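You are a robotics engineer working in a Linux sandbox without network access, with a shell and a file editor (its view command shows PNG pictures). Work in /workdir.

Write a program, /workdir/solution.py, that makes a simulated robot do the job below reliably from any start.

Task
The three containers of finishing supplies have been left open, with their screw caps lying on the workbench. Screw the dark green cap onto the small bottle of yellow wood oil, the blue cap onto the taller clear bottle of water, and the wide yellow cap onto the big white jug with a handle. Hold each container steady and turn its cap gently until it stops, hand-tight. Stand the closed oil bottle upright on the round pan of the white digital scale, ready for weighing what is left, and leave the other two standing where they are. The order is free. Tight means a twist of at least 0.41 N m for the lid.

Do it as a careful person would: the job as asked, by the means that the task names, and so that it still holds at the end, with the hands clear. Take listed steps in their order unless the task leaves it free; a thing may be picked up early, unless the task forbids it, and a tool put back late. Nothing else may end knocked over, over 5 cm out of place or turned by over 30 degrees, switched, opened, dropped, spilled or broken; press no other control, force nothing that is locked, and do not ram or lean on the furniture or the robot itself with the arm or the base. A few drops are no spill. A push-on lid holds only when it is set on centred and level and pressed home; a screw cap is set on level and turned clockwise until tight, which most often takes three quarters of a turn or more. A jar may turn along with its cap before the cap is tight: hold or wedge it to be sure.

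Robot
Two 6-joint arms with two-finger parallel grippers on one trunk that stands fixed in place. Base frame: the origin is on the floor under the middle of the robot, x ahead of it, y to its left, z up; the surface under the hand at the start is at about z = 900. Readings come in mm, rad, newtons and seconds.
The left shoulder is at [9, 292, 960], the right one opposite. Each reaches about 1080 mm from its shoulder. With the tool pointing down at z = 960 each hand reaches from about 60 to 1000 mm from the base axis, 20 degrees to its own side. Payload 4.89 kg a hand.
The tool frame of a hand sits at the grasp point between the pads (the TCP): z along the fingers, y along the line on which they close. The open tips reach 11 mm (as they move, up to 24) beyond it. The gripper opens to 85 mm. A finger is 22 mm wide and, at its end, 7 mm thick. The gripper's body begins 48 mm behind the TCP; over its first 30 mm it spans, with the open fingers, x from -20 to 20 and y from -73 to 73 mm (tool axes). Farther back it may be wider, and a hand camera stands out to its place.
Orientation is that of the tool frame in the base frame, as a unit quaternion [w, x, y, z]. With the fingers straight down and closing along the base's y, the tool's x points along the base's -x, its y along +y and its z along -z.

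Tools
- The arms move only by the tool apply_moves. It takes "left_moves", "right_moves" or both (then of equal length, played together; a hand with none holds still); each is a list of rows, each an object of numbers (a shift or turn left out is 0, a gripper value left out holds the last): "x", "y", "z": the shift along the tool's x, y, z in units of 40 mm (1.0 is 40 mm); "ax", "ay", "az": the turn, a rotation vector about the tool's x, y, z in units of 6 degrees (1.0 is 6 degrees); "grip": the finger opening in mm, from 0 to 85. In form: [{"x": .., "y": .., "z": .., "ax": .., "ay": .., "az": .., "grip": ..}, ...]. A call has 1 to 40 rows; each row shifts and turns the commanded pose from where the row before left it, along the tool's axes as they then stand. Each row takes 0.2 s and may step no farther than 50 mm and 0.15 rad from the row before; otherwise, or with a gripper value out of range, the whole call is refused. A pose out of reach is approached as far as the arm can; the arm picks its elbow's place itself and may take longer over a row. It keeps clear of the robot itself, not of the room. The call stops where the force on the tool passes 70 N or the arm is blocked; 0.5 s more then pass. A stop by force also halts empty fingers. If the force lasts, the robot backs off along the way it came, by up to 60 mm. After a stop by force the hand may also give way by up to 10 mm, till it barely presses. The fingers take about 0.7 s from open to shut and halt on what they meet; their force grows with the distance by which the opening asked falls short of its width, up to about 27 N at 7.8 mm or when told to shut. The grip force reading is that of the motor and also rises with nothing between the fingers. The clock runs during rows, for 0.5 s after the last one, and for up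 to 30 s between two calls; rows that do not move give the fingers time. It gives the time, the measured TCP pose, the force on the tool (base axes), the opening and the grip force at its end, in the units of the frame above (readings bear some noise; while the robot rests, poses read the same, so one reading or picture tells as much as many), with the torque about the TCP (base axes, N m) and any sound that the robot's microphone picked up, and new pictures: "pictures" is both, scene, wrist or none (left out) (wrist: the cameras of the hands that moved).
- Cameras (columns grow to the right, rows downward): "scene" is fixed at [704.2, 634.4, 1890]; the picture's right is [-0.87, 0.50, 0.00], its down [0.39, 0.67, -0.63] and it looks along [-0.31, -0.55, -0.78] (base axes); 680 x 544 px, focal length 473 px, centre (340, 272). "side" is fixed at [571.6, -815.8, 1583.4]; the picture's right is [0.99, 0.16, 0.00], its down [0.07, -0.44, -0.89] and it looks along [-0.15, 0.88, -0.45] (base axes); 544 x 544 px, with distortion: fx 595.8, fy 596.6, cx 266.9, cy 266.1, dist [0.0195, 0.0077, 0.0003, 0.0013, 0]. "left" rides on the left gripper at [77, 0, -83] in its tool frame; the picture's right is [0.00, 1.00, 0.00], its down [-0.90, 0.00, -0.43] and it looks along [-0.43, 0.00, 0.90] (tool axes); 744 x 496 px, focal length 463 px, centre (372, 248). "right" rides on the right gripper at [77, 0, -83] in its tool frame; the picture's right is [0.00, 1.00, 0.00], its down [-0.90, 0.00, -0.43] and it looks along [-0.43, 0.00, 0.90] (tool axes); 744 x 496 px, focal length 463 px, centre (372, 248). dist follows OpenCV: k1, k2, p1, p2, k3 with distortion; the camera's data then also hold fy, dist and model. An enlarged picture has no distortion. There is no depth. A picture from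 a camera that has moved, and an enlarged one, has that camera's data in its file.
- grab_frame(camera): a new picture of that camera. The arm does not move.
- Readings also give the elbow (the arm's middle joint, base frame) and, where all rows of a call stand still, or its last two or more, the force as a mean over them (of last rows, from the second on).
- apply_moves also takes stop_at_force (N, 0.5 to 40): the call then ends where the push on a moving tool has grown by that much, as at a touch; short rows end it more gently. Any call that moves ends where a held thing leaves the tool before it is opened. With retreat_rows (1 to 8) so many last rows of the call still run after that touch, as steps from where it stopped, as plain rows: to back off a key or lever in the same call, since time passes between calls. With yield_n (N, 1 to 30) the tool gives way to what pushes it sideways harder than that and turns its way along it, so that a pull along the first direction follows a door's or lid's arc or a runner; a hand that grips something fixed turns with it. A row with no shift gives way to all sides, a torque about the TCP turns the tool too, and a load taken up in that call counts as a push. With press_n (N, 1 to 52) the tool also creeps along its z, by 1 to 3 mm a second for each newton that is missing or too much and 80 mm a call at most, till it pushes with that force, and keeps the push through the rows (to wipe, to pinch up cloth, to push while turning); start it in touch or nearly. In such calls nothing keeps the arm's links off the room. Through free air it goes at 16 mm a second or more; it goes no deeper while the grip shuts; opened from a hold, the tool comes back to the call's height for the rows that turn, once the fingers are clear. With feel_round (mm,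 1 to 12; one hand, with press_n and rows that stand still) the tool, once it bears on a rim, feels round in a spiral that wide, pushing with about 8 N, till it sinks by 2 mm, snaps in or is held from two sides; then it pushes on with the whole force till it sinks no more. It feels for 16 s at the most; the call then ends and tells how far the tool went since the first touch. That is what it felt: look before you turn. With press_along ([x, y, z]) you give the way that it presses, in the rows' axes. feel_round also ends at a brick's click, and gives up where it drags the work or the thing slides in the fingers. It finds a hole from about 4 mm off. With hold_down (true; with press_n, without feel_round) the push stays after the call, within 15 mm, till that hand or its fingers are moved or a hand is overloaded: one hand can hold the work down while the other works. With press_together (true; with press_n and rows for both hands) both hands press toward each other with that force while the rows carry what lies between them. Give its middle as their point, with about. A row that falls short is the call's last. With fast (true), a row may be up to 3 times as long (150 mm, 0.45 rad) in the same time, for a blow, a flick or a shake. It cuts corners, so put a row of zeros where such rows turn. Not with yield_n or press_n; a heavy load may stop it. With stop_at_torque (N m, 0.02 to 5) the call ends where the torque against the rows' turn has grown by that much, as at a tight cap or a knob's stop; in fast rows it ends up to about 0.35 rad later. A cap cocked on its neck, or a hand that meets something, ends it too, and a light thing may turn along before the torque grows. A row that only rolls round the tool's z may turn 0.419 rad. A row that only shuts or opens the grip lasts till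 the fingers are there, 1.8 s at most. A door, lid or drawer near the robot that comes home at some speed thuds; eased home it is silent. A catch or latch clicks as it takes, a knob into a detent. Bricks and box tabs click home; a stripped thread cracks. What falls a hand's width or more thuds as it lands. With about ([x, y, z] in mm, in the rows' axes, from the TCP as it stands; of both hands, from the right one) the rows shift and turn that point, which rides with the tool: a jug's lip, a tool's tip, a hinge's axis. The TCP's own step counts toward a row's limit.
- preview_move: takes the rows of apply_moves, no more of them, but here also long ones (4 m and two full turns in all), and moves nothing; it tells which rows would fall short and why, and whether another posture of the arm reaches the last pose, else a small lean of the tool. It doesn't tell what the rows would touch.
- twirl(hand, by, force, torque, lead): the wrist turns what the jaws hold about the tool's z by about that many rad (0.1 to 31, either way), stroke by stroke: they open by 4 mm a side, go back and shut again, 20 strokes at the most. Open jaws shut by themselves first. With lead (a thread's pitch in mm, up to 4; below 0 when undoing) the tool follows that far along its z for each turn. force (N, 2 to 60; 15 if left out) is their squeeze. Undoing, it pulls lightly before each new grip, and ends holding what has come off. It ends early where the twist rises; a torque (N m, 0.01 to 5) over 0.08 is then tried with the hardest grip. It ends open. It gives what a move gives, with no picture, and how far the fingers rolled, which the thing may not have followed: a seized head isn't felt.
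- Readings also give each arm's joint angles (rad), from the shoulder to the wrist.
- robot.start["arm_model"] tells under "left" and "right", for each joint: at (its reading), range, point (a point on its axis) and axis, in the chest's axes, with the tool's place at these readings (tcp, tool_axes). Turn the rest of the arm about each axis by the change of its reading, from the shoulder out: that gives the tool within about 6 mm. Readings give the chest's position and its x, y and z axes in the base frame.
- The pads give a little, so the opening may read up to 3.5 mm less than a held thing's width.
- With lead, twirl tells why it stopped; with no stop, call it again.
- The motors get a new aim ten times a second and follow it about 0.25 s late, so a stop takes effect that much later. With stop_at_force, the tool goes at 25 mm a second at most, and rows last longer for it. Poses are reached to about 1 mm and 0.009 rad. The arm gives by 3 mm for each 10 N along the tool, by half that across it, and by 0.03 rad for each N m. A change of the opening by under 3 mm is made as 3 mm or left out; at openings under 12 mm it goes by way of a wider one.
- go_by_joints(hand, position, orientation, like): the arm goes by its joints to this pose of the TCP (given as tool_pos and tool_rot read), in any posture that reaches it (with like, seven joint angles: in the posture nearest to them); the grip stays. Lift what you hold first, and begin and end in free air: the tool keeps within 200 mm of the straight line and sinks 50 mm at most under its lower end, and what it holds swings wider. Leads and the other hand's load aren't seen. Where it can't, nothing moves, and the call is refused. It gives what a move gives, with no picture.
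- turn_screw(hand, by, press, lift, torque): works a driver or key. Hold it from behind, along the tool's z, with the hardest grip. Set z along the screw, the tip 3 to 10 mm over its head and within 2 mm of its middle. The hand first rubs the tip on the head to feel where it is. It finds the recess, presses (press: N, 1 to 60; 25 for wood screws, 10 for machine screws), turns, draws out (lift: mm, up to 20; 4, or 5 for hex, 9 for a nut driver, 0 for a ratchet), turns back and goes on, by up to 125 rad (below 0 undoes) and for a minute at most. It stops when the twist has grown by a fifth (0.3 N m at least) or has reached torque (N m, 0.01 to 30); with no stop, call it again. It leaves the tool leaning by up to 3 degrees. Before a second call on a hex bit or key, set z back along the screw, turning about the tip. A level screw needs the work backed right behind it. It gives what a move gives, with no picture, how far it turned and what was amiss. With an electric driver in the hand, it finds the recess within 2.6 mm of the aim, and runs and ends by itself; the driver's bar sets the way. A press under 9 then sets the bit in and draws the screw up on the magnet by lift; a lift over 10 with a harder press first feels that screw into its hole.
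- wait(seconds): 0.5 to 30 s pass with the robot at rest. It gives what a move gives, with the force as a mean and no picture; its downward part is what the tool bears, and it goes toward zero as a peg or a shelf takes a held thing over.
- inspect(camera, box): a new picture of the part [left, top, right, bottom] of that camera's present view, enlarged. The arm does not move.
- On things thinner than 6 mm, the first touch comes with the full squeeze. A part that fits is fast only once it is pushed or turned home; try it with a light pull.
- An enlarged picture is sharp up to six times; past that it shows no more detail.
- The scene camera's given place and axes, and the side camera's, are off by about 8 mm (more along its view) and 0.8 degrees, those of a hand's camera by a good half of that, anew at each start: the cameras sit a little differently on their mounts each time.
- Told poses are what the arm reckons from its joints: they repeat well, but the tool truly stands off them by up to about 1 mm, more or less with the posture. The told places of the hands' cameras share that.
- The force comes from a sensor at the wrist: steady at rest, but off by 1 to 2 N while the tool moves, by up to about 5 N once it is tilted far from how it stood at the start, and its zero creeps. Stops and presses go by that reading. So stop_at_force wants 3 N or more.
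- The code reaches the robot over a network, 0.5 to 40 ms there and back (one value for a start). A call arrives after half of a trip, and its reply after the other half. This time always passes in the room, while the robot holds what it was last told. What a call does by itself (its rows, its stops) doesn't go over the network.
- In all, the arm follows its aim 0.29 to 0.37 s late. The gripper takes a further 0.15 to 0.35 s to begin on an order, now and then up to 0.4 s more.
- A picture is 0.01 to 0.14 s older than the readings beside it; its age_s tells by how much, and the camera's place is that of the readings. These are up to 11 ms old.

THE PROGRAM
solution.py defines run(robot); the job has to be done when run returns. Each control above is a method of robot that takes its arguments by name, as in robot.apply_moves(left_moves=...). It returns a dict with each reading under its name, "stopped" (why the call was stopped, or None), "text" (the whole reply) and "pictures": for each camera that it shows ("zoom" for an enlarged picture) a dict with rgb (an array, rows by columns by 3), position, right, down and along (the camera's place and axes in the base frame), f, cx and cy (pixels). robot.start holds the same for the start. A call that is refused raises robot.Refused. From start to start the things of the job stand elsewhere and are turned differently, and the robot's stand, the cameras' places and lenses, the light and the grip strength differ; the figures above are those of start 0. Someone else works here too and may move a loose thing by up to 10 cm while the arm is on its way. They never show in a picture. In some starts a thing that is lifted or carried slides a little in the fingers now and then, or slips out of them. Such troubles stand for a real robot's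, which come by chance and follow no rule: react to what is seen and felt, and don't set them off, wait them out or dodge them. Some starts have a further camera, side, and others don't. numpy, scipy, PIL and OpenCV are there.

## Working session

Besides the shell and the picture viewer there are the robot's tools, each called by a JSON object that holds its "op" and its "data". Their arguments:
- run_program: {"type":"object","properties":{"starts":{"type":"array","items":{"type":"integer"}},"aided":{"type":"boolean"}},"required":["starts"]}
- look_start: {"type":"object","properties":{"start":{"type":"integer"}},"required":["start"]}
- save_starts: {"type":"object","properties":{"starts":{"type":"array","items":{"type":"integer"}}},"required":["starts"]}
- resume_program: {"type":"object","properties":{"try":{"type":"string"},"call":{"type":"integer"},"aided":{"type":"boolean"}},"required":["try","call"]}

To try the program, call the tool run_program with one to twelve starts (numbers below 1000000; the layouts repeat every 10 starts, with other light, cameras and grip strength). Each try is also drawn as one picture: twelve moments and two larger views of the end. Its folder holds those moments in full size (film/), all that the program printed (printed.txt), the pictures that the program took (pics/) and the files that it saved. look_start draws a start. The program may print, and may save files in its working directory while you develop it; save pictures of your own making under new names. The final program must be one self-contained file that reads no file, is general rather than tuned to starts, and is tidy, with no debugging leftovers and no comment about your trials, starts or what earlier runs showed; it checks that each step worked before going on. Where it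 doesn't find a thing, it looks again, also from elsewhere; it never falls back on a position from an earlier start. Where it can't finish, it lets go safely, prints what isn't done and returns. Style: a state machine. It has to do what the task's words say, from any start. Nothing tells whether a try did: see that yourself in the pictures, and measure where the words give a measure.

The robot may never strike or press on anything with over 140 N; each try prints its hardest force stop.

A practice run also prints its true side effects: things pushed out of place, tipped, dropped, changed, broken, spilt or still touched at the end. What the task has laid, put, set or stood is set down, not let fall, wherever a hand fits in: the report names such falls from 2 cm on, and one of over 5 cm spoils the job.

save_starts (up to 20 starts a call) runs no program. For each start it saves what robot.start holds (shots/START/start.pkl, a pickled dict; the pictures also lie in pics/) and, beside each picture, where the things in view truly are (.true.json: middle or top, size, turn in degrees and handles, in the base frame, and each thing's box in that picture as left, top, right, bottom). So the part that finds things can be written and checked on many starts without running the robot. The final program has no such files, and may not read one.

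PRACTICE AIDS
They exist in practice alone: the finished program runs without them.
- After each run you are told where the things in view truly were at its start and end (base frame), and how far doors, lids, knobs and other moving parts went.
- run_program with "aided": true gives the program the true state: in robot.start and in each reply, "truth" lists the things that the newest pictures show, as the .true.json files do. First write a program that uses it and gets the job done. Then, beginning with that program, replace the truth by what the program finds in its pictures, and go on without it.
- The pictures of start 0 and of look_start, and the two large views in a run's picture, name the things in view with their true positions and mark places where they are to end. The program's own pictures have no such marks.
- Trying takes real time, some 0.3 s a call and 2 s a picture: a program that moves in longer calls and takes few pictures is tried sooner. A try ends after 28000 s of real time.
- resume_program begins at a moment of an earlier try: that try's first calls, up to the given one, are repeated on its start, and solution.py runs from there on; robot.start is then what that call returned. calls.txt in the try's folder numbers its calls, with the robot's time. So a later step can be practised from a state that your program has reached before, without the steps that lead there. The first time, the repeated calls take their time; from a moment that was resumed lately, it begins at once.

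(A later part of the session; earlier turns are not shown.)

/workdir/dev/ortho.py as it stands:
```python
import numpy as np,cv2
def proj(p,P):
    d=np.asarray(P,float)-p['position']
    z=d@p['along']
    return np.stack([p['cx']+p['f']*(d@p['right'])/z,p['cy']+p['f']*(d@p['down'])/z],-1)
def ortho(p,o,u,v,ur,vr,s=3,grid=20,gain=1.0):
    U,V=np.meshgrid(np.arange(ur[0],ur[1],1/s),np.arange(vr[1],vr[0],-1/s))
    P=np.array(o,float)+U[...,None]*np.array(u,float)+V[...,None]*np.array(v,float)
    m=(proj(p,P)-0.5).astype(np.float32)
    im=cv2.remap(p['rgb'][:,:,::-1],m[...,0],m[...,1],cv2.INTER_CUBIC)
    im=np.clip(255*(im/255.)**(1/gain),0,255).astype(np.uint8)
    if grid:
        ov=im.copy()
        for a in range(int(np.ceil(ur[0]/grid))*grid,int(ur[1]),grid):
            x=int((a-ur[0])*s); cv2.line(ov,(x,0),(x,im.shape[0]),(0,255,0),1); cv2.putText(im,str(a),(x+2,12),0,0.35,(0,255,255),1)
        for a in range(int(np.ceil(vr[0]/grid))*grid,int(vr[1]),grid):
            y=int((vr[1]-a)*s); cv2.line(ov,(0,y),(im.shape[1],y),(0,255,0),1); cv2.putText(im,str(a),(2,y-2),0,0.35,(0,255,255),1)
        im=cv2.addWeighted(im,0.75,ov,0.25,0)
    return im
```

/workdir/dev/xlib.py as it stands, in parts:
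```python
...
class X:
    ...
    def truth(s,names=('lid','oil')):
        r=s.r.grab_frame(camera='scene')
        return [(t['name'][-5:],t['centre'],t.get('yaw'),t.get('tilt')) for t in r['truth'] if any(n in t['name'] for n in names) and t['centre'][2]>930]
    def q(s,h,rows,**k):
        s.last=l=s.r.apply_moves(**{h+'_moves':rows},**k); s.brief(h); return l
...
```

{"op": "run_program", "data": {"starts": [9], "aided": true}}

```text
start 9: the program ran to its end; ended at 121 s after 85 calls; force stops 0; side effects: store water/cap is still touched; picture: runs/008_start9/film.png
truly, at the start (base frame, mm): bottle of wood oil middle [633.0, 139.0, 974.0], turned -169.0 degrees; bottle of clean water middle [462.0, -38.0, 994.0], turned -40.0 degrees; deionised water jug middle [539.0, -267.0, 1034.0], turned -102.0 degrees; scale pan top [882.0, 291.0, 937.0], turned -90.0 degrees; lid middle [400.0, -200.0, 911.0], turned -90.0 degrees; lid middle [400.0, 50.0, 908.0], turned -90.0 degrees; lid middle [430.0, 270.0, 908.0], turned -90.0 degrees
truly, at the end (base frame, mm): bottle of wood oil middle [633.0, 139.0, 974.0], turned -169.0 degrees; bottle of clean water middle [462.0, -38.0, 994.0], turned -40.0 degrees; deionised water jug middle [539.0, -267.0, 1034.0], turned -102.0 degrees; scale pan top [882.0, 291.0, 937.0], turned -90.0 degrees; lid middle [539.0, -267.0, 1161.0], turned 9.0 degrees; lid middle [430.0, 270.0, 908.0], turned -90.0 degrees; lid middle [400.0, 50.0, 908.0], turned -90.0 degrees; clear plastic water cup middle [878.0, -395.0, 936.0], turned -90.0 degrees; dark slate three-twenty-grit sandpaper middle [734.0, -551.0, 901.0], its own corners [[688.0, -517.0, 902.0], [709.0, -603.0, 900.0], [781.0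, -580.0, 901.0], [758.0, -503.0, 902.0]], 100% lying open; green resin and wood plaque middle [880.0, -174.0, 907.0], turned -90.0 degrees
, 1.384, 0.962, 1.573, -0.778]
[-0.909, -0.382, 0.0, 1.365, 0.986, 1.571, -0.913]
-40 0 tip z 234.4 [-0.2, 0.1, 1.5] [-0.4  1.1]
-55 0 tip z 226.3 [-0.5, 0.5, 0.9] [-0.3  0.1]
-70 0 tip z 217.3 [0.2, 0.0, 1.1] [-0.1  0. ]
-82 0 tip z 210.1 [-0.2, 0.4, 0.9] [0.5 0.2]
-70 45 tip z 214.9 [0.0, -0.1, 1.7] [0.2 0.3]
-40 50 tip z 222.2 [0.3, -0.5, 0.5] [0.9 0.1]
0 50 tip z 224.6 [0.7, -0.1, 0.6] [0.7 0.3]
0 60 tip z 215.2 [0.5, -0.4, 0.6] [0.3 0.3]
50 0 tip z 225.0 [0.1, -0.3, 1.0] [0.1 0. ]
75 0 tip z 215.9 [-0.5, -0.5, 0.9] [-0.1 -1.1]
t 76.4 yaw 0.1 p [400.1, -200.7, 926.2] F [-0.2, 0.0, 0.2] Tz 0.03 w 47.6 
t 85.3 yaw 0.3 p [539.3, -266.8, 1178.6] F [0.5, -0.5, 1.0] Tz 0.02 w 47.6 stopped in row 14 (right hand): the force on the tool changed by as mu
t 87.0 yaw 0.3 p [539.2, -266.8, 1178.5] F [0.6, 0.5, 7.1] Tz 0.03 w 47.6 
t 88.0 yaw -14.6 p [539.2, -266.7, 1178.3] F [0.1, 0.1, 4.6] Tz 0.08 w 47.6 
t 89.0 yaw -29.4 p [539.3, -266.7, 1178.2] F [-0.2, 0.7, 4.7] Tz 0.05 w 47.6 
t 90.1 yaw -44.5 p [539.3, -267.0, 1178.0] F [0.3, 1.0, 5.3] Tz 0.06 w 47.6 
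t 91.1 yaw -59.3 p [539.3, -267.1, 1177.8] F [0.7, 1.1, 5.2] Tz 0.07 w 47.6 
t 92.2 yaw -74.6 p [539.3, -267.2, 1177.7] F [0.6, 0.4, 5.4] Tz 0.08 w 47.6 
t 93.2 yaw -89.6 p [539.2, -267.2, 1177.5] F [0.7, -0.3, 5.7] Tz 0.07 w 47.6 
t 101.0 yaw -14.9 p [538.9, -267.2, 1177.7] F [-0.2, -0.8, 6.0] Tz 0.07 w 47.3 
t 102.1 yaw -30.0 p [538.8, -267.2, 1177.5] F [0.2, -0.2, 6.2] Tz 0.05 w 47.3 
t 103.1 yaw -44.9 p [538.8, -266.8, 1177.6] F [0.7, 0.3, 4.1] Tz 0.06 w 47.3 
t 104.2 yaw -60.1 p [538.9, -266.9, 1177.5] F [0.2, 0.6, 6.8] Tz 0.03 w 47.3 
t 105.2 yaw -75.1 p [538.9, -266.8, 1177.3] F [-0.2, 1.1, 4.6] Tz 0.07 w 46.8 
t 106.2 yaw -90.2 p [538.8, -266.8, 1177.1] F [0.1, 1.2, 4.0] Tz 0.06 w 46.8 
t 114.1 yaw -14.9 p [538.8, -267.1, 1177.1] F [-1.0, -0.8, 8.8] Tz 0.06 w 47.6 
t 115.1 yaw -29.8 p [538.7, -267.2, 1176.8] F [-1.1, -0.7, 5.4] Tz 0.06 w 47.6 
t 116.2 yaw -44.7 p [538.7, -267.1, 1176.6] F [-1.8, -1.5, 6.3] Tz 0.05 w 47.6 
t 117.4 yaw -59.9 p [538.7, -267.1, 1176.4] F [-0.9, -2.0, 4.0] Tz 0.06 w 47.6 
t 118.4 yaw -74.0 p [538.7, -267.1, 1176.3] F [-1.6, -1.2, 5.9] Tz 0.46 w 47.6 
t 119.3 yaw -76.3 p [538.7, -267.1, 1176.3] F [-1.8, -1.4, 6.2] Tz 0.55 w 48.1 
t 120.1 yaw -78.5 p [538.7, -267.1, 1176.3] F [-1.9, -1.4, 6.7] Tz 0.61 w 47.6 
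t 121.0 yaw -81.1 p [538.7, -267.0, 1176.3] F [-1.0, -1.3, 6.0] Tz 0.68 w 47.6 
[('r jug', [539.0, -267.0, 1034.0], -102.0, 0), ('lid', [539.0, -267.0, 1161.0], 9.0, 0)]
```

```bash
cd /workdir; cat $(ls -d runs/* | tail -1)/printed.txt | cut -c1-200 | head -36
```

```text
[-0.45, -0.449, 0.0, 1.395, 0.942, 1.564, -0.45]
[-0.625, -0.442, 0.0, 1.389, 0.949, 1.573, -0.625]
[-0.785, -0.424, 0.0, 1.384, 0.962, 1.573, -0.778]
[-0.909, -0.382, 0.0, 1.365, 0.986, 1.571, -0.913]
-40 0 tip z 234.4 [-0.2, 0.1, 1.5] [-0.4  1.1]
-55 0 tip z 226.3 [-0.5, 0.5, 0.9] [-0.3  0.1]
-70 0 tip z 217.3 [0.2, 0.0, 1.1] [-0.1  0. ]
-82 0 tip z 210.1 [-0.2, 0.4, 0.9] [0.5 0.2]
-70 45 tip z 214.9 [0.0, -0.1, 1.7] [0.2 0.3]
-40 50 tip z 222.2 [0.3, -0.5, 0.5] [0.9 0.1]
0 50 tip z 224.6 [0.7, -0.1, 0.6] [0.7 0.3]
0 60 tip z 215.2 [0.5, -0.4, 0.6] [0.3 0.3]
50 0 tip z 225.0 [0.1, -0.3, 1.0] [0.1 0. ]
75 0 tip z 215.9 [-0.5, -0.5, 0.9] [-0.1 -1.1]
t 76.4 yaw 0.1 p [400.1, -200.7, 926.2] F [-0.2, 0.0, 0.2] Tz 0.03 w 47.6 
t 85.3 yaw 0.3 p [539.3, -266.8, 1178.6] F [0.5, -0.5, 1.0] Tz 0.02 w 47.6 stopped in row 14 (right hand): the force on the tool changed by as mu
t 87.0 yaw 0.3 p [539.2, -266.8, 1178.5] F [0.6, 0.5, 7.1] Tz 0.03 w 47.6 
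t 88.0 yaw -14.6 p [539.2, -266.7, 1178.3] F [0.1, 0.1, 4.6] Tz 0.08 w 47.6 
t 89.0 yaw -29.4 p [539.3, -266.7, 1178.2] F [-0.2, 0.7, 4.7] Tz 0.05 w 47.6 
t 90.1 yaw -44.5 p [539.3, -267.0, 1178.0] F [0.3, 1.0, 5.3] Tz 0.06 w 47.6 
t 91.1 yaw -59.3 p [539.3, -267.1, 1177.8] F [0.7, 1.1, 5.2] Tz 0.07 w 47.6 
t 92.2 yaw -74.6 p [539.3, -267.2, 1177.7] F [0.6, 0.4, 5.4] Tz 0.08 w 47.6 
t 93.2 yaw -89.6 p [539.2, -267.2, 1177.5] F [0.7, -0.3, 5.7] Tz 0.07 w 47.6 
t 101.0 yaw -14.9 p [538.9, -267.2, 1177.7] F [-0.2, -0.8, 6.0] Tz 0.07 w 47.3 
t 102.1 yaw -30.0 p [538.8, -267.2, 1177.5] F [0.2, -0.2, 6.2] Tz 0.05 w 47.3 
t 103.1 yaw -44.9 p [538.8, -266.8, 1177.6] F [0.7, 0.3, 4.1] Tz 0.06 w 47.3 
t 104.2 yaw -60.1 p [538.9, -266.9, 1177.5] F [0.2, 0.6, 6.8] Tz 0.03 w 47.3 
t 105.2 yaw -75.1 p [538.9, -266.8, 1177.3] F [-0.2, 1.1, 4.6] Tz 0.07 w 46.8 
t 106.2 yaw -90.2 p [538.8, -266.8, 1177.1] F [0.1, 1.2, 4.0] Tz 0.06 w 46.8 
t 114.1 yaw -14.9 p [538.8, -267.1, 1177.1] F [-1.0, -0.8, 8.8] Tz 0.06 w 47.6 
t 115.1 yaw -29.8 p [538.7, -267.2, 1176.8] F [-1.1, -0.7, 5.4] Tz 0.06 w 47.6 
t 116.2 yaw -44.7 p [538.7, -267.1, 1176.6] F [-1.8, -1.5, 6.3] Tz 0.05 w 47.6 
t 117.4 yaw -59.9 p [538.7, -267.1, 1176.4] F [-0.9, -2.0, 4.0] Tz 0.06 w 47.6 
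t 118.4 yaw -74.0 p [538.7, -267.1, 1176.3] F [-1.6, -1.2, 5.9] Tz 0.46 w 47.6 
t 119.3 yaw -76.3 p [538.7, -267.1, 1176.3] F [-1.8, -1.4, 6.2] Tz 0.55 w 48.1 
t 120.1 yaw -78.5 p [538.7, -267.1, 1176.3] F [-1.9, -1.4, 6.7] Tz 0.61 w 47.6 
```

```bash
cd /workdir/dev; cat > e8.py <<'E'
def run(robot):
    x=X(robot)
    h='right'
    for k in range(16):
        x.q(h,[dict(az=0.3)],press_n=6)
        if 'sound' in x.last['text'] or 'crack' in x.last['text']: print(x.last['text'])
        if k%4==3: print(x.truth(('lid','jug')))
    for k in range(3):
        x.q(h,[dict(az=0.5)]*2,press_n=6)
    print(x.truth(('lid','jug')))
    print(x.last.keys())
E
cat xlib.py e8.py > ../solution.py; python3 - <<'E'
import pickle,numpy as np
for i in range(10):
    p=pickle.load(open(f'../shots/{i}/start.pkl','rb'))['pictures']['scene']; print(i,p['position'],p['along'],p['f'],p['rgb'].shape)
E
```

```text
0 [ 704.2  634.4 1890. ] [-0.3137 -0.5471 -0.7761] 473.1 (544, 680, 3)
1 [ 721.   883.5 1688.7] [-0.2336 -0.7775 -0.5838] 514.1 (544, 680, 3)
2 [ 779.1  499.1 1980.8] [-0.2908 -0.4677 -0.8347] 447.7 (544, 680, 3)
3 [ 820.3  529.5 1965.6] [-0.3431 -0.4745 -0.8107] 417.8 (544, 680, 3)
4 [ 563.3 -822.  1875.1] [-0.1199  0.6687 -0.7338] 681.2 (544, 680, 3)
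5 [ 748.1  629.1 1941. ] [-0.2615 -0.5432 -0.7979] 430.9 (544, 680, 3)
6 [ 606.3 -623.1 2021.9] [-0.0787  0.5064 -0.8587] 591.0 (544, 680, 3)
7 [ 773.4  500.7 1961. ] [-0.3564 -0.4379 -0.8254] 450.3 (544, 680, 3)
8 [ 634.7 -796.4 1724.2] [-0.1259  0.7928 -0.5963] 747.3 (544, 680, 3)
9 [ 606.2  750.3 1793.5] [-0.0657 -0.7443 -0.6646] 494.1 (544, 680, 3)
```

{"op": "resume_program", "data": {"try": "008_start9", "call": 85, "aided": true}}

```text
start 9: the program ran to its end; ended at 138 s after 24 calls; force stops 0; side effects: store water/cap is still touched; picture: runs/009_start9/film.png
truly, at the start (base frame, mm): bottle of wood oil middle [633.0, 139.0, 974.0], turned -169.0 degrees; bottle of clean water middle [462.0, -38.0, 994.0], turned -40.0 degrees; deionised water jug middle [539.0, -267.0, 1034.0], turned -102.0 degrees; scale pan top [882.0, 291.0, 937.0], turned -90.0 degrees; lid middle [400.0, -200.0, 911.0], turned -90.0 degrees; lid middle [400.0, 50.0, 908.0], turned -90.0 degrees; lid middle [430.0, 270.0, 908.0], turned -90.0 degrees
truly, at the end (base frame, mm): bottle of wood oil middle [633.0, 139.0, 974.0], turned -169.0 degrees; bottle of clean water middle [462.0, -38.0, 994.0], turned -40.0 degrees; deionised water jug middle [540.0, -265.0, 1034.0], turned -133.0 degrees; scale pan top [882.0, 291.0, 937.0], turned -90.0 degrees; lid middle [540.0, -265.0, 1160.0], turned -31.0 degrees; lid middle [430.0, 270.0, 908.0], turned -90.0 degrees; lid middle [400.0, 50.0, 908.0], turned -90.0 degrees; clear plastic water cup middle [878.0, -395.0, 936.0], turned -90.0 degrees; dark slate three-twenty-grit sandpaper middle [734.0, -551.0, 901.0], its own corners [[688.0, -517.0, 902.0], [709.0, -603.0, 900.0], [781.0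, -580.0, 901.0], [758.0, -503.0, 902.0]], 100% lying open; green resin and wood plaque middle [880.0, -174.0, 907.0], turned -90.0 degrees
t 121.8 yaw -82.5 p [538.7, -267.1, 1176.2] F [-1.8, -1.6, 6.0] Tz 0.71 w 47.6 
t 122.7 yaw -84.4 p [538.7, -267.1, 1176.2] F [-2.2, -1.7, 6.0] Tz 0.72 w 47.6 
t 123.5 yaw -85.9 p [538.7, -267.0, 1176.1] F [-1.7, -1.8, 5.7] Tz 0.76 w 47.6 
t 124.3 yaw -88.1 p [538.7, -267.0, 1176.1] F [-1.5, -1.7, 6.0] Tz 0.78 w 47.6 
[('r jug', [539.0, -267.0, 1034.0], -102.0, 0), ('lid', [539.0, -267.0, 1161.0], 3.0, 0)]
t 125.5 yaw -90.0 p [538.7, -267.0, 1176.1] F [-1.5, -2.1, 5.9] Tz 0.63 w 47.6 
t 126.3 yaw -91.5 p [538.7, -267.0, 1176.1] F [-0.9, -0.9, 5.9] Tz 0.83 w 47.6 
t 127.2 yaw -93.4 p [538.8, -266.5, 1175.8] F [-0.7, -0.3, 6.1] Tz 0.71 w 47.6 
t 128.0 yaw -95.2 p [539.3, -266.6, 1175.8] F [-0.5, 1.6, 6.4] Tz 0.75 w 47.6 
[('r jug', [540.0, -267.0, 1034.0], -105.0, 0), ('lid', [540.0, -267.0, 1160.0], -4.0, 0)]
t 128.9 yaw -97.1 p [539.1, -266.8, 1175.8] F [2.6, 0.7, 3.3] Tz 0.74 w 47.6 
t 129.7 yaw -99.0 p [539.3, -266.3, 1175.8] F [-0.9, -0.1, 5.9] Tz 0.71 w 47.6 
t 130.6 yaw -100.2 p [539.2, -266.5, 1175.8] F [2.2, 1.2, 6.4] Tz 0.8 w 47.6 
t 131.4 yaw -102.3 p [539.1, -266.7, 1175.7] F [-1.5, 0.4, 6.2] Tz 0.84 w 47.6 
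[('r jug', [540.0, -266.0, 1034.0], -111.0, 0), ('lid', [540.0, -266.0, 1160.0], -10.0, 0)]
t 132.3 yaw -104.0 p [539.2, -266.5, 1175.7] F [-1.0, -1.0, 6.3] Tz 0.8 w 47.6 
t 133.1 yaw -105.9 p [538.9, -266.7, 1175.7] F [1.3, 0.3, 5.9] Tz 0.74 w 47.6 
t 134.0 yaw -107.5 p [539.1, -266.5, 1175.6] F [-0.9, 1.3, 6.4] Tz 0.88 w 47.6 
t 134.8 yaw -109.6 p [539.6, -266.6, 1175.6] F [0.3, 1.2, 5.9] Tz 0.77 w 47.6 
[('r jug', [540.0, -266.0, 1034.0], -117.0, 0), ('lid', [540.0, -266.0, 1160.0], -16.0, 0)]
t 135.9 yaw -115.6 p [538.9, -266.3, 1175.8] F [0.2, -0.9, 6.1] Tz 0.73 w 47.6 
t 136.9 yaw -121.4 p [539.2, -266.1, 1175.7] F [-0.9, -1.2, 4.2] Tz 0.88 w 47.6 
t 138.0 yaw -127.3 p [539.2, -266.2, 1175.6] F [1.7, 1.9, 3.8] Tz 0.86 w 47.3 
[('r jug', [540.0, -265.0, 1034.0], -133.0, 0), ('lid', [540.0, -265.0, 1160.0], -31.0, 0)]
dict_keys(['stopped', 'text', 'clock', 'left_tool_pos', 'left_tool_rot', 'left_wrist_force', 'left_torque', 'left_grip_width', 'left_gripper_force', 'left_joint angles', 'left_elbow', 'right_tool_pos', 'right_tool_rot', 'right_wrist_force', 'right_torque', 'right_grip_width', 'right_gripper_force', 'right_joint angles', 'right_elbow', "right joints allow a turn about the tool's z of", 'chest position', 'chest axes', 'truth', 'pictures'])
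```

```bash
cd /workdir/dev; python3 - <<'E'
from ortho import *
import pickle
ims=[]
for i in (3,5,7):
    p=pickle.load(open(f'../shots/{i}/start.pkl','rb'))['pictures']['scene']
    ims.append(ortho(p,[0,0,0],[-1,0,0],[0,0,1],(-300,300),(700,1900),0.6,grid=100,gain=1.8))
cv2.imwrite('../v/m.png',np.hstack(ims))
E
```

```text
(no output)
```

View /workdir/v/m.png

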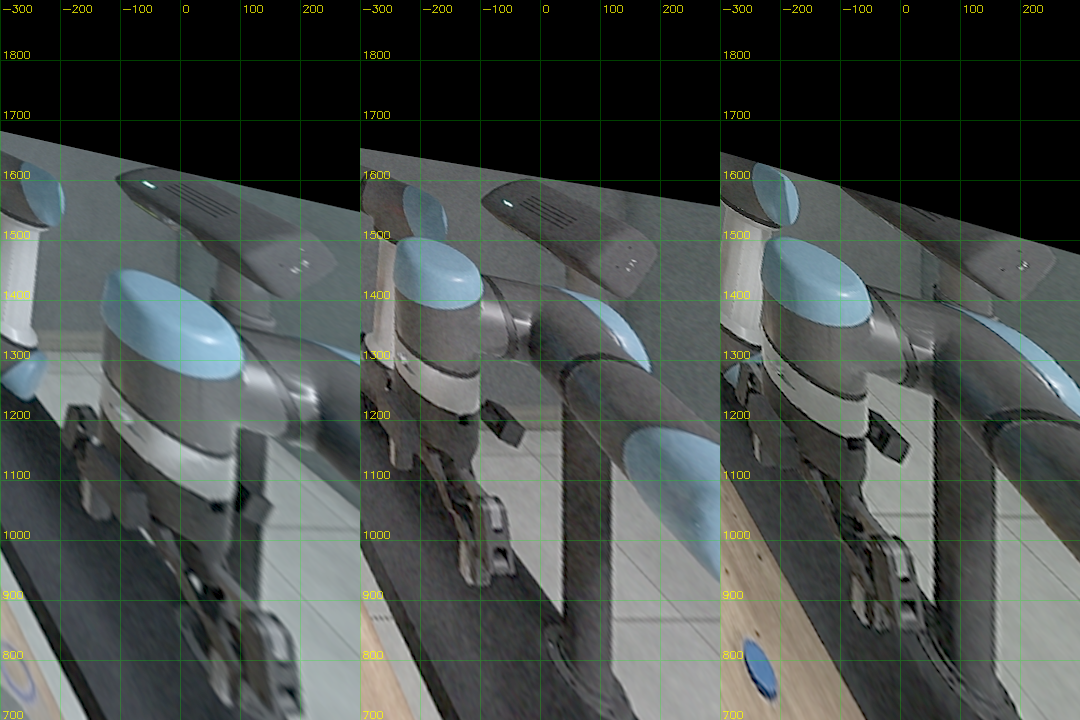

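```bash
cd /workdir/dev; cat > p1_model.py <<'E'
"""Screw the caps onto the oil bottle, the water bottle and the jug, then stand the oil on the scale.

One hand holds a container while the other sets its cap on and turns it to its stop.
Things are found in the hand cameras' pictures, and every move is checked against a model
of both arms and of what stands on the bench. Lengths are in mm, in the base frame.
"""
import heapq
import itertools
from dataclasses import dataclass

import cv2
import numpy as np
from scipy.optimize import least_squares
from scipy.spatial.distance import cdist
from scipy.spatial.transform import Rotation

HANDS = ("left", "right")
UP = np.array([0.0, 0.0, 1.0])
BENCH = 900.0
OPEN = 85.0


class Setback(Exception):
    """A step did not work out; the job goes on from a safe state."""


# ---------------------------------------------------------------- the things of the job

@dataclass(eq=False)
class Thing:
    """Something on the bench. Each block is (offset along it, half length, half width, rounding, top)."""
    name: str
    radius: float
    height: float
    blocks: tuple
    xy: np.ndarray = None
    foot: float = BENCH
    yaw: float = 0.0

    def at(self, height):
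        return np.array([*self.xy, self.foot + height])

    def spot(self, along, across, height):
        return self.at(height) + turn(self.yaw) @ [along, across, 0.0]


@dataclass(eq=False)
class Cap(Thing):
    colour: str = ""
    depth: float = 0.0       # how far it sinks over the neck before the thread takes
    stop_twist: float = 0.0  # a twist (N m) that only the thread's end stop gives


@dataclass(eq=False)
class Container(Thing):
    cap: Cap = None
    mark: tuple = ()         # radius and height of the circle by which its neck is seen
    grip_heights: tuple = ()
    twist: float = 0.0       # what its cap has been tightened to (N m)
    closed: bool = False


def round_blocks(*steps):
    return tuple((0.0, 0.0, 0.0, radius, top) for radius, top in steps)


def make_things():
    """The oil bottle, the water bottle, the jug and the scale, not yet located."""
    green = Cap("dark green cap", 17, 16, round_blocks((17, 16)), colour="green", depth=9.5, stop_twist=0.58)
    blue = Cap("blue cap", 17, 16, round_blocks((17, 16)), colour="blue", depth=9.5, stop_twist=0.58)
    yellow = Cap("yellow cap", 24, 22, round_blocks((24, 22)), colour="yellow", depth=15.5, stop_twist=0.92)
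    oil = Container("oil bottle", 30, 148, round_blocks((30, 104), (25, 116), (17, 152)),
                    cap=green, mark=(15.2, 131.0), grip_heights=(58, 72))
    water = Container("water bottle", 37, 188, round_blocks((37, 138), (31, 149), (24, 160), (17, 192)),
                      cap=blue, mark=(15.2, 171.0), grip_heights=(85, 105))
    jug = Container("jug", 12, 268, ((-28, 42, 44, 15, 210), (-14, 38, 30, 15, 226), (0, 0, 0, 38, 246),
                                     (0, 0, 0, 24, 272), (50, 20, 44, 15, 142), (48, 21, 0, 12, 232)),
                    cap=yellow, mark=(21.0, 268.0), grip_heights=(180,))
    scale = Thing("scale", 74, 37, round_blocks((165, 38)))
    return oil, water, jug, scale


HANDLE_OFFSET = 69.0  # from the jug's neck to the upright bar of its handle
CAP_GRASP = 25.5      # height of the TCP over the rim of a cap that it holds


# ---------------------------------------------------------------- poses and the arms' model

def turn(yaw):
    return Rotation.from_rotvec(yaw * UP).as_matrix()


def aimed(azimuth, dip, camera_up=False):
    """Tool axes with the fingers pointing toward azimuth, dipped below the level, closing level."""
    z = turn(azimuth) @ [np.cos(dip), 0.0, -np.sin(dip)]
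    y = turn(azimuth) @ [0.0, -1.0 if camera_up else 1.0, 0.0]
    return np.column_stack([np.cross(y, z), y, z])


def downward(azimuth):
    """Tool axes with the fingers straight down and the camera looking toward azimuth."""
    return aimed(azimuth, np.pi / 2)


def other(hand):
    return HANDS[1 - HANDS.index(hand)]


def hand_spheres(opening):
    """The gripper as rows of x, y, z, radius in the tool frame; the first PADS of them are its pads."""
    tip = np.interp(opening, [0, 34, 48, 60, 74, 85], [24, 23, 21.5, 19, 15, 11])
    half = opening / 2
    rows = [(x, side * (half + 6.5), tip - back, 7)
            for side in (-1, 1) for x in (-4.5, 4.5) for back in (6, 15, 25, 35)]
    for side, t in itertools.product((-1, 1), np.linspace(0, 1, 4)):
        outer = (1 - t) * np.array([half + 22, tip - 52]) + t * np.array([53 + 0.12 * opening, -63 - 0.3 * opening])
        inner = (1 - t) * np.array([half + 7, tip - 45]) + t * np.array([13, -80])
        rows += [(0, side * outer[0], outer[1], 14)] + [(x, side * inner[0], inner[1], 9) for x in (-11, 11)]
    rows += [(x, y, -60, 12) for x in (-8, 8) for y in (-15, 0, 15)]
    rows += [(0, -18, -84, 26), (0, 18, -84, 26), (0, 0, -118, 39), (0, 0, -145, 40)]
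    rows += [(82, 0, -100, 22), (55, 0, -115, 10)]
    rows += [(-42, y, z, 15) for y in (-7, 7) for z in (-94, -114)]
    return np.array(rows, float)


PADS = 16
HAND = len(hand_spheres(OPEN))


class Arm:
    """Kinematics of one arm, elbow up and wrist unflipped; the left is the mirror image of the right."""
    UPPER, FORE, SIDEWAYS, WRIST, TOOL = 425.0, 392.0, 134.0, 100.0, 242.0
    # Swinging outward any farther would bring the shoulder to the bench's edge.
    LOW = np.array([-0.36, -0.75, 0.30, -1.05, 0.33, -2.95])
    HIGH = np.array([1.60, 1.45, 2.70, 4.60, 2.80, 2.95])
    LEVERS = np.array([900.0, 900.0, 600.0, 350.0, 300.0, 110.0])

    def __init__(self, hand, start):
        self.mirror = np.array([1.0, -1.0 if hand == "left" else 1.0, 1.0])
        self.base = (np.array(start["chest position"]) + start["arm_model"][hand]["point"][0]) * self.mirror

    def links(self, joints):
        """For rows of joint angles: the TCPs, the tool axes and the links as (from, to, radius, count)."""
        swing, lift, elbow, pitch, bend, roll = np.atleast_2d(joints).T[:, :, None]
        ahead = np.cos(swing) * [1, 0, 0] + np.sin(swing) * [0, 1, 0]
        inward = np.cross(UP, ahead)
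        upper = np.sin(lift) * ahead + np.cos(lift) * UP
        fore = np.sin(lift + elbow) * ahead + np.cos(lift + elbow) * UP
        link = np.cos(lift + elbow - pitch) * ahead - np.sin(lift + elbow - pitch) * UP
        z = np.cos(bend) * inward + np.sin(bend) * np.cross(inward, link)
        x = -np.cos(roll) * link - np.sin(roll) * np.cross(z, link)
        knee = self.base + self.UPPER * upper
        wrist1 = knee + self.FORE * fore
        wrist2 = wrist1 + self.SIDEWAYS * inward
        wrist3 = wrist2 + self.WRIST * link
        links = [(wrist3 - 25 * z, wrist3 + 70 * z, 42, 4),
                 (wrist2 - 22 * link, wrist2 + 55 * link, 44, 3),
                 (wrist1, wrist1 + 90 * inward, 45, 4),
                 (knee + 7 * inward + 45 * fore, wrist1 + 7 * inward - 40 * fore, 44, 8),
                 (knee, knee + 160 * inward, 62, 4),
                 (self.base + 138 * inward + 110 * upper, knee + 138 * inward - 50 * upper, 54, 6)]
        axes = np.stack([x, np.cross(z, x), z], axis=2) * np.outer(self.mirror, self.mirror)
        return (wrist3 + self.TOOL * z) * self.mirror, axes, links

    def spheres(self, joints, opening, load=()):
        """Centres (one set for each row of joints) and radii: the hand, 11 of the wrist, 18 of the arm, the load."""
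        tcp, axes, links = self.links(joints)
        carried = np.vstack([hand_spheres(opening), *load])
        placed = tcp[:, None] + carried[:, :3] @ axes.transpose(0, 2, 1)
        along = [np.linspace(a, b, count, axis=1) * self.mirror for a, b, _, count in links]
        radii = [np.full(count, radius) for _, _, radius, count in links]
        return (np.concatenate([placed[:, :HAND], *along, placed[:, HAND:]], axis=1),
                np.concatenate([carried[:HAND, 3], *radii, carried[HAND:, 3]]))

    def joints(self, position, axes):
        """The joint angles for a tool pose, or None where it is out of reach."""
        x, z = axes[:, 0] * self.mirror, axes[:, 2] * self.mirror
        wrist3 = position * self.mirror - self.TOOL * z - self.base
        distance = np.hypot(*wrist3[:2])
        if distance < 1.5 * self.SIDEWAYS:
            return None
        swing = np.arctan2(wrist3[1], wrist3[0]) - np.arcsin(self.SIDEWAYS / distance)
        ahead = np.array([np.cos(swing), np.sin(swing), 0.0])
        bend = np.arccos(np.clip(z[1] * ahead[0] - z[0] * ahead[1], -1, 1))
        slope = np.arctan2(-z @ ahead, -z[2])
        link = np.cos(slope) * ahead - np.sin(slope) * UP
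        wrist1 = wrist3 - self.WRIST * link
        out, up = wrist1 @ ahead, wrist1[2]
        cosine = (out ** 2 + up ** 2 - self.UPPER ** 2 - self.FORE ** 2) / (2 * self.UPPER * self.FORE)
        elbow = np.arccos(np.clip(cosine, -1, 1))
        lift = np.arctan2(out, up) - np.arctan2(self.FORE * np.sin(elbow), self.UPPER + self.FORE * np.cos(elbow))
        roll = np.arctan2(-x @ np.cross(z, link), -x @ link)
        joints = np.array([swing, lift, elbow, lift + elbow - slope, bend, roll])
        return joints if np.all((joints >= self.LOW) & (joints <= self.HIGH)) else None


def poses_between(start, end, count):
    """count poses on the straight way from one pose to another, both included."""
    twist = Rotation.from_matrix(start[1].T @ end[1]).as_rotvec()
    return [(start[0] + t * (end[0] - start[0]), start[1] @ Rotation.from_rotvec(t * twist).as_matrix())
            for t in np.linspace(0, 1, count)]


def separation(start, end):
    """Distance and angle between two poses."""
    return np.linalg.norm(end[0] - start[0]), Rotation.from_matrix(start[1].T @ end[1]).magnitude()


def raised(pose, height):
    return pose[0] + height * UP, pose[1]


def backed(pose, distance):
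    return pose[0] - distance * pose[1][:, 2], pose[1]


E
cat > p2_plan.py <<'E'
# ---------------------------------------------------------------- planning

ROOMY = 25.0  # clearance for travelling
SNUG = 4.0    # least clearance for slow, straight moves
ROLLS = np.radians(np.arange(-165, 166, 15))
MAST = np.array([(-90, 0, z, 40) for z in range(900, 1450, 50)] + [(-65, 0, 1510, 135)], float)


@dataclass
class Hold:
    """How a hand takes a container: it comes along its z from ready to pose, then grips or presses."""
    hand: str
    pose: tuple
    ready: tuple
    opening: float
    closed: float  # the opening while it holds; 0 for a press with shut fingers
    score: float


@dataclass
class Capping:
    """Which hand turns the cap, between which two angles of its wrist, and how the other holds."""
    hand: str
    first_roll: float
    last_roll: float
    hold: Hold
    score: float


class Planner:
    """Knows where the arms and the things are, and finds grips and ways between them."""

    def __init__(self, start, things, scale):
        self.arms = {hand: Arm(hand, start) for hand in HANDS}
        self.things = things
        self.scale = scale
        self.random = np.random.default_rng(0)

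    def rest(self, hand):
        return np.array([330.0, 330.0 if hand == "left" else -330.0, 1350.0]), downward(0.0)

    def blocks(self, things):
        """Rows of x, y, yaw, half length, half width, rounding and top."""
        return np.array([(*thing.spot(offset, 0, 0)[:2], thing.yaw, length, width, rounding, thing.foot + top)
                         for thing in things if thing.xy is not None
                         for offset, length, width, rounding, top in thing.blocks]).reshape(-1, 7)

    def back_of_bench(self):
        """The wall, and the strip before it to either side of the scale where odds and ends stand."""
        if self.scale.xy is None:
            return np.empty((0, 7))
        x, y = self.scale.xy
        return np.array([(x + 600, y, 0, 490, 3000, 0, 3000),
                         (x + 430, y + 1200, 0, 500, 1000, 0, BENCH + 330),
                         (x + 430, y - 1500, 0, 500, 1000, 0, BENCH + 110)], float)

    @staticmethod
    def gaps(centres, radii, blocks):
        """For each sphere, its distance from the nearest block."""
        x, y, yaw, length, width, rounding, top = blocks.T
        dx, dy = centres[..., :1] - x, centres[..., 1:2] - y
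        u = np.abs(dx * np.cos(yaw) + dy * np.sin(yaw)) - length
        v = np.abs(dy * np.cos(yaw) - dx * np.sin(yaw)) - width
        side = np.hypot(np.maximum(u, 0), np.maximum(v, 0)) - rounding
        above = centres[..., 2:] - top
        distance = np.hypot(np.maximum(side, 0), np.maximum(above, 0)) + np.minimum(np.maximum(side, above), 0)
        return distance.min(axis=-1, initial=1e3) - radii

    @staticmethod
    def apart(first, second):
        """For each set of the first spheres, the least gap to the second ones."""
        (centres, radii), (others, other_radii) = first, second
        gaps = (cdist(centres.reshape(-1, 3), others.reshape(-1, 3)) - other_radii).min(axis=1)
        return (gaps.reshape(centres.shape[:2]) - radii).min(axis=1)

    def clearance(self, hand, joints, opening, load=(), partner=None, touching=None):
        """For each row of joints, the least gap to anything; the pads and the load may meet touching."""
        centres, radii = spheres = self.arms[hand].spheres(joints, opening, load)
        body, arm = slice(PADS, HAND + 29), slice(HAND + 11, HAND + 29)
        blocks = np.vstack([self.blocks(t for t in self.things if t is not touching), self.back_of_bench()])
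        gaps = self.gaps(centres, radii, blocks)
        headroom = centres[..., 2] - radii - BENCH
        headroom[:, PADS:HAND] -= 14
        headroom[:, HAND:HAND + 29] -= 30
        if touching is None:
            gaps = np.minimum(gaps, headroom)
        else:
            near = self.gaps(centres[:, body], radii[body], self.blocks([touching])) + 8
            gaps[:, body] = np.minimum(gaps[:, body], np.minimum(near, headroom[:, body]))
        own = np.linalg.norm(centres[:, :HAND, None] - centres[:, None, arm], axis=3) - radii[:HAND, None] - radii[arm]
        least = np.min([gaps.min(axis=1), own.min(axis=(1, 2)), self.apart(spheres, (MAST[:, :3], MAST[:, 3]))], axis=0)
        return least if partner is None else np.minimum(least, self.apart(spheres, partner))

    def along(self, hand, poses, opening, **context):
        """The least clearance on straight moves through these poses; -inf where the arm can't follow."""
        way = [poses[0]]
        for start, end in zip(poses, poses[1:]):
            distance, angle = separation(start, end)
            way += poses_between(start, end, 2 + int(max(distance / 25, angle / 0.12)))[1:]
        joints = []
        for pose in way:
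            joints.append(self.arms[hand].joints(*pose))
            if joints[-1] is None or np.abs(joints[-1] - joints[-2:][0]).max() > 0.6:
                return -np.inf
        return self.clearance(hand, np.array(joints), opening, **context).min()

    def free_height(self, hand, pose, opening, **context):
        """How far straight above a pose the hand has room to travel."""
        best = (-np.inf, 0)
        for height in range(0, 400, 20):
            room = self.along(hand, [raised(pose, height)], opening, **context)
            if room >= ROOMY:
                return height
            if height and room < min(best[0], 0):
                break
            best = max(best, (room - 0.01 * height, height))
        return best[1]

    def route(self, hand, start, goal, opening, **context):
        """Joint angles to pass through from start to goal (a lazy search over a few way points), or None."""
        arm = self.arms[hand]
        margin = min(ROOMY, self.clearance(hand, [start, goal], opening, **context).min()) - 3
        ends = [(tcp, axes) for tcp, axes in zip(*arm.links([start, goal])[:2])]
        hints = [arm.joints(*pose) for pose in [self.rest(hand)] + [raised(e, h) for e in ends for h in (70, 150, 260)]]
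        mixed = start + self.random.random((150, 1)) * (goal - start)
        scattered = mixed + self.random.normal([0, -0.3, 0, 0, 0, 0], [0.3, 0.3, 0.35, 0.4, 0.3, 0.5], (150, 6))
        extra = np.clip([q for q in hints if q is not None] + list(scattered), arm.LOW, arm.HIGH)
        nodes = np.vstack([start, goal, extra[self.clearance(hand, extra, opening, **context) > margin + 5][:45]])
        cost = cdist(nodes * arm.LEVERS, nodes * arm.LEVERS) + 50
        queue, reached = [(0.0, 0.0, (0,))], set()
        while queue:
            _, spent, path = heapq.heappop(queue)
            if path[-1] in reached:
                continue
            if len(path) > 1:
                a, b = nodes[list(path[-2:])]
                steps = np.linspace(a, b, 3 + int(np.abs(b - a) @ arm.LEVERS / 30))
                if any(self.clearance(hand, part, opening, **context).min() < margin for part in (steps[3::6], steps)
                       if len(part)):
                    continue
            if path[-1] == 1:
                return nodes[list(path)]
            reached.add(path[-1])
            for node in set(range(len(nodes))) - reached:
                total = spent + cost[path[-1], node]
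                heapq.heappush(queue, (total + cost[node, 1], total, path + (node,)))
        return None

    def parked(self, hand):
        return self.arms[hand].spheres(self.arms[hand].joints(*self.rest(hand)), OPEN)

    def cap_grasps(self, hand, cap, leans=(0,)):
        """Poses for taking a cap off the bench, as (score, pose), the best first."""
        found = []
        for lean, azimuth in itertools.product(np.radians(leans), np.radians(range(0, 360, 15))):
            for camera_up in (False, True) if lean else (False,):
                axes = aimed(azimuth, np.pi / 2 - lean, camera_up)
                pose = cap.at(CAP_GRASP - 16 * np.cos(lean) + 16 + 11 * np.sin(lean) - 16) - 16 * axes[:, 2] * [1, 1, 0], axes
                pose = cap.at(9.5 + 7 * np.sin(lean)) - 16 * axes[:, 2], axes
                room = self.along(hand, [pose, backed(pose, 80)], 2 * cap.radius + 18, touching=cap,
                                  partner=self.parked(other(hand)))
                if room >= SNUG:
                    found.append((min(room, 20) - 2 * abs(self.arms[hand].joints(*pose)[5]) - 10 * lean, pose))
        return sorted(found, key=lambda item: -item[0])

    def grip_poses(self, container):
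        """Side grips on a bottle's body or on the jug's handle."""
        is_jug = container.cap.colour == "yellow"
        for azimuth, dip, height, camera_up in itertools.product(
                np.radians(range(0, 360, 10)), np.radians((20, 28, 36)), container.grip_heights, (False, True)):
            axes = aimed(azimuth, dip, camera_up)
            if not is_jug:
                short = max(0.0, container.radius + 4 - 48 * np.cos(dip) + 20 * np.sin(dip))
                if short < 11:
                    yield container.at(height) - short * (turn(azimuth) @ [1, 0, 0]), axes
            elif np.cos(azimuth - container.yaw) < -0.4:
                yield container.spot(HANDLE_OFFSET, 0, height) - 8 * axes[:, 2], axes

    def press_poses(self, jug):
        """Poses that put the shut fingertips on the jug's sloping shoulder, opposite its handle."""
        for azimuth, dip, across, camera_up in itertools.product(
                np.radians(range(0, 360, 10)), np.radians((35, 45, 55)), (-18, 0, 18), (False, True)):
            axes = aimed(azimuth, dip, camera_up)
            if np.cos(azimuth - jug.yaw) > -0.6:
                yield jug.spot(-64, across, 227) - 22 * axes[:, 2], axes

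    def holds(self, hand, container):
        """Ways for this hand to hold a container where it stands, the best first."""
        is_jug = container.cap.colour == "yellow"
        opening = 46.0 if is_jug else OPEN
        options = [(pose, backed(pose, container.radius + 48), opening, 2 * container.radius)
                   for pose in self.grip_poses(container)]
        if is_jug:
            options += [(pose, raised(backed(pose, 30), 25), 0.0, 0.0) for pose in self.press_poses(container)]
        found = []
        for pose, ready, opening, closed in options:
            joints = self.arms[hand].joints(*pose)
            if joints is None or self.clearance(hand, joints, opening, touching=container)[0] < SNUG:
                continue
            room = min(self.along(hand, [pose, ready], opening, touching=container),
                       self.along(hand, [ready, raised(ready, 60)], opening))
            if room >= SNUG:
                ease = min(np.minimum(joints - Arm.LOW, Arm.HIGH - joints).min(), 0.25)
                found.append(Hold(hand, pose, ready, opening, closed, min(room, 20) + 30 * ease + (6 if closed else 0)))
        return sorted(found, key=lambda hold: -hold.score)

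    def over_neck(self, hand, container, roll, height=0.0):
        """The pose that holds the cap this high over its seat, with the wrist at this angle; None out of reach."""
        position = container.at(container.height - container.cap.depth + CAP_GRASP + height)
        joints = next((q for q in (self.arms[hand].joints(position, downward(a)) for a in (0, 1)) if q is not None), None)
        if joints is None:
            return None
        return position, self.arms[hand].links([*joints[:5], roll])[1][0]

    def capping(self, container, hands=HANDS):
        """The best way to hold this container and turn its cap, or None."""
        plans = []
        for hand in hands:
            if self.over_neck(hand, container, 0.0, WATCH_HEIGHT) is None:
                continue
            opening = 2 * container.cap.radius + 12
            joints = np.array([self.arms[hand].joints(*self.over_neck(hand, container, roll)) for roll in ROLLS])
            alone = self.clearance(hand, joints, opening, touching=container)
            spheres = self.arms[hand].spheres(joints, opening)
            for hold in self.holds(other(hand), container)[:60]:
                holder = self.arms[hold.hand]
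                room = np.minimum(alone, self.apart(spheres, holder.spheres(holder.joints(*hold.pose), hold.closed)) - 4)
                for steps in (4, 6, 8):
                    for first in range(len(ROLLS) - steps):
                        least = room[first:first + steps + 1].min()
                        ends = ROLLS[[first, first + steps]]
                        if least >= SNUG:
                            score = hold.score + min(least, 20) + steps - abs(ends.mean())
                            plans.append(Capping(hand, *(ends[::-1] if hand == "left" else ends), hold, score))
        return max(plans, key=lambda plan: plan.score, default=None)


WATCH_HEIGHT = 70.0

E
cat > tplan.py <<'E'
exec(open('p1_model.py').read()+open('p2_plan.py').read())
import pickle,time
L={0:((439,78),(426,-52),(477,-200,176),(0,0)),1:((353,191),(475,116),(508,-83,-149),(50,50)),2:((540,230),(668,22),(663,-377,51),(50,0)),
3:((612,231),(399,132),(521,-404,-168),(100,0)),4:((423,120),(504,-68),(467,-396,-104),(50,0)),5:((614,328),(565,103),(527,-344,-22),(100,50)),
6:((590,164),(626,-103),(565,-378,-166),(100,50)),7:((610,127),(534,-153),(501,-361,58),(0,0)),8:((496,68),(605,85),(580,-242,113),(50,0)),9:((633,139),(462,-38),(539,-267,-102),(100,0))}
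start=pickle.load(open('../shots/0/start.pkl','rb'))
def setup(l):
    oil,water,jug,scale=make_things(); o,w,j,d=l; d=np.array(d,float)
    oil.xy=np.array(o,float);water.xy=np.array(w,float);jug.xy=np.array(j[:2],float);jug.yaw=np.radians(j[2])
    scale.xy=d+[781,292]; oil.cap.xy=d+[330,270];water.cap.xy=d+[300,50];jug.cap.xy=d+[300,-200]
    return Planner(start,[oil,water,jug,scale,oil.cap,water.cap,jug.cap],scale),oil,water,jug,scale
def desc(h):
    z=h.pose[1][:,2]; return f"{h.hand} az{np.degrees(np.arctan2(z[1],z[0])):.0f} dip{np.degrees(np.arcsin(-z[2])):.0f} h{h.pose[0][2]-900:.0f} {'up' if h.pose[1][2,0]>0 else 'dn'} {'grip' if h.closed else 'press'} s{h.score:.0f}"
if __name__=='__main__':
  for i,l in L.items():
    P,oil,water,jug,scale=setup(l)
    print('==',i)
    for c in (oil,water,jug):
        for hand in HANDS:
            t=time.time(); g=P.cap_grasps(hand,c.cap); xy=c.cap.xy; c.cap.xy=None; p=P.capping(c,[hand]); c.cap.xy=xy
            if p or P.over_neck(hand,c,0,70): print('  ',c.name,'capper',hand,'grasp',round(g[0][0]) if g else None,p and (np.degrees([p.first_roll,p.last_roll]).round(),desc(p.hold),round(p.score)),'%.1fs'%(time.time()-t))
        c.cap.xy=None
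        if c is oil: h=P.holds('left',oil); print('   carry',len(h),h and desc(h[0])); oil.xy=scale.xy; oil.foot=937
E
python3 tplan.py
```

```text
== 0
   oil bottle capper left grasp 20 (array([ 45., -15.]), 'right az-10 dip36 h72 dn grip s32', 52) 0.8s
   oil bottle capper right grasp 20 (array([-30.,  30.]), 'left az-140 dip36 h72 dn grip s32', 53) 1.0s
   carry 147 left az170 dip20 h72 up grip s33
   water bottle capper left grasp 20 (array([ 60., -60.]), 'right az-10 dip28 h85 dn grip s30', 58) 0.7s
   water bottle capper right grasp 20 (array([-60.,  60.]), 'left az-130 dip28 h85 dn grip s30', 58) 0.7s
   jug capper right grasp 20 (array([-60.,  60.]), 'left az0 dip28 h184 dn grip s34', 62) 1.0s
== 1
   oil bottle capper left grasp 20 (array([ 45., -15.]), 'right az0 dip36 h72 dn grip s32', 52) 0.8s
   oil bottle capper right grasp 20 (array([-30.,  30.]), 'left az-130 dip36 h72 dn grip s31', 51) 0.8s
   carry 110 left az-140 dip20 h72 up grip s33
   water bottle capper left grasp 20 (array([ 60., -60.]), 'right az20 dip28 h85 dn grip s30', 58) 0.7s
   water bottle capper right grasp 20 (array([-60.,  60.]), 'left az-130 dip28 h85 dn grip s30', 58) 0.9s
   jug capper left grasp 19 (array([ 60., -60.]), 'right az0 dip20 h183 dn grip s34', 62) 1.4s
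   jug capper right grasp 20 (array([-60.,  60.]), 'left az0 dip20 h183 dn grip s34', 62) 1.2s
== 2
   oil bottle capper left grasp 20 (array([ 15., -45.]), 'right az-20 dip36 h72 dn grip s32', 52) 0.7s
   carry 148 left az180 dip20 h72 up grip s33
   water bottle capper left grasp 20 (array([ 60., -60.]), 'right az20 dip28 h85 dn grip s30', 58) 0.6s
   water bottle capper right grasp 20 (array([-60.,  60.]), 'left az-10 dip28 h85 dn grip s30', 58) 0.7s
   jug capper right grasp 20 (array([-60.,  60.]), 'left az-90 dip36 h185 dn grip s34', 62) 0.3s
== 3
   oil bottle capper left grasp 20 (array([-15., -75.]), 'right az130 dip36 h72 dn grip s32', 52) 0.6s
   carry 85 left az-10 dip36 h72 dn grip s32
   water bottle capper left grasp 1 (array([ 60., -60.]), 'right az20 dip28 h85 dn grip s30', 58) 0.8s
   water bottle capper right grasp None (array([-60.,  60.]), 'left az-130 dip28 h85 dn grip s30', 58) 0.9s
   jug capper right grasp 20 (array([-60.,  60.]), 'left az-40 dip20 h183 dn grip s34', 62) 0.5s
== 4
   oil bottle capper left grasp 20 (array([ 45., -15.]), 'right az170 dip36 h72 dn grip s32', 52) 0.9s
   oil bottle capper right grasp 20 (array([-15.,  45.]), 'left az30 dip36 h72 dn grip s32', 53) 1.1s
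   carry 196 left az-170 dip20 h58 up grip s33
   water bottle capper left grasp 20 (array([ 60., -60.]), 'right az0 dip28 h85 dn grip s30', 58) 0.8s
   water bottle capper right grasp 20 (array([-60.,  60.]), 'left az-40 dip28 h85 dn grip s30', 58) 0.8s
   jug capper right grasp 20 (array([-60.,  60.]), 'left az-120 dip35 h240 dn press s28', 56) 1.0s
== 5
   oil bottle capper left grasp 20 (array([ 15., -45.]), 'right az-10 dip36 h72 dn grip s32', 53) 0.3s
   carry 73 left az110 dip36 h72 dn grip s32
   water bottle capper left grasp 20 (array([ 60., -60.]), 'right az-10 dip28 h85 dn grip s30', 58) 0.6s
   water bottle capper right grasp 20 (array([-60.,  60.]), 'left az-40 dip28 h85 dn grip s30', 58) 0.9s
   jug capper right grasp 20 (array([-60.,  60.]), 'left az0 dip35 h240 dn press s28', 56) 1.1s
== 6
   oil bottle capper left grasp 20 (array([ 30., -30.]), 'right az-10 dip36 h72 dn grip s32', 52) 0.7s
   oil bottle capper right grasp 20 (array([-30.,  30.]), 'left az-140 dip36 h72 dn grip s32', 52) 1.1s
   carry 187 left az-140 dip20 h58 up grip s33
   water bottle capper left grasp 20 (array([ 60., -60.]), 'right az0 dip28 h85 dn grip s30', 58) 0.6s
   water bottle capper right grasp 20 (array([-60.,  60.]), 'left az-60 dip28 h85 dn grip s30', 58) 0.7s
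   jug capper right grasp 20 (array([-60.,  60.]), 'left az0 dip28 h184 dn grip s34', 62) 0.6s
== 7
   oil bottle capper left grasp 20 (array([ 45., -15.]), 'right az0 dip36 h72 dn grip s32', 53) 0.6s
   oil bottle capper right grasp 20 (array([-45.,  15.]), 'left az50 dip36 h72 dn grip s32', 53) 1.0s
   carry 142 left az-10 dip36 h72 dn grip s32
   water bottle capper left grasp 20 (array([ 60., -60.]), 'right az0 dip28 h85 dn grip s30', 58) 0.8s
   water bottle capper right grasp 20 (array([-60.,  60.]), 'left az-140 dip28 h85 dn grip s30', 58) 0.6s
   jug capper right grasp 20 (array([-60.,  60.]), 'left az-120 dip36 h185 dn grip s34', 62) 0.6s
== 8
   oil bottle capper left grasp 20 (array([ 45., -15.]), 'right az-10 dip36 h72 dn grip s32', 53) 0.8s
   oil bottle capper right grasp 20 (array([-15.,  45.]), 'left az20 dip36 h72 dn grip s32', 52) 0.9s
   carry 119 left az-10 dip36 h72 dn grip s32
   water bottle capper left grasp 20 (array([ 60., -60.]), 'right az0 dip28 h85 dn grip s30', 58) 0.5s
   water bottle capper right grasp 20 (array([-60.,  60.]), 'left az-60 dip28 h85 dn grip s30', 58) 0.8s
   jug capper right grasp 20 (array([-60.,  60.]), 'left az-110 dip36 h185 dn grip s34', 62) 0.6s
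== 9
   oil bottle capper left grasp 20 (array([ 15., -45.]), 'right az-30 dip36 h72 dn grip s30', 50) 0.4s
   oil bottle capper right grasp 20 (array([-15.,  45.]), 'left az20 dip36 h72 dn grip s32', 53) 1.0s
   carry 129 left az-120 dip20 h72 up grip s33
   water bottle capper left grasp 19 (array([ 60., -60.]), 'right az0 dip28 h85 dn grip s30', 58) 0.8s
   water bottle capper right grasp 19 (array([-60.,  60.]), 'left az-50 dip28 h85 dn grip s30', 58) 0.9s
   jug capper right grasp 20 (array([-60.,  60.]), 'left az-130 dip35 h240 dn press s28', 56) 1.1s
```

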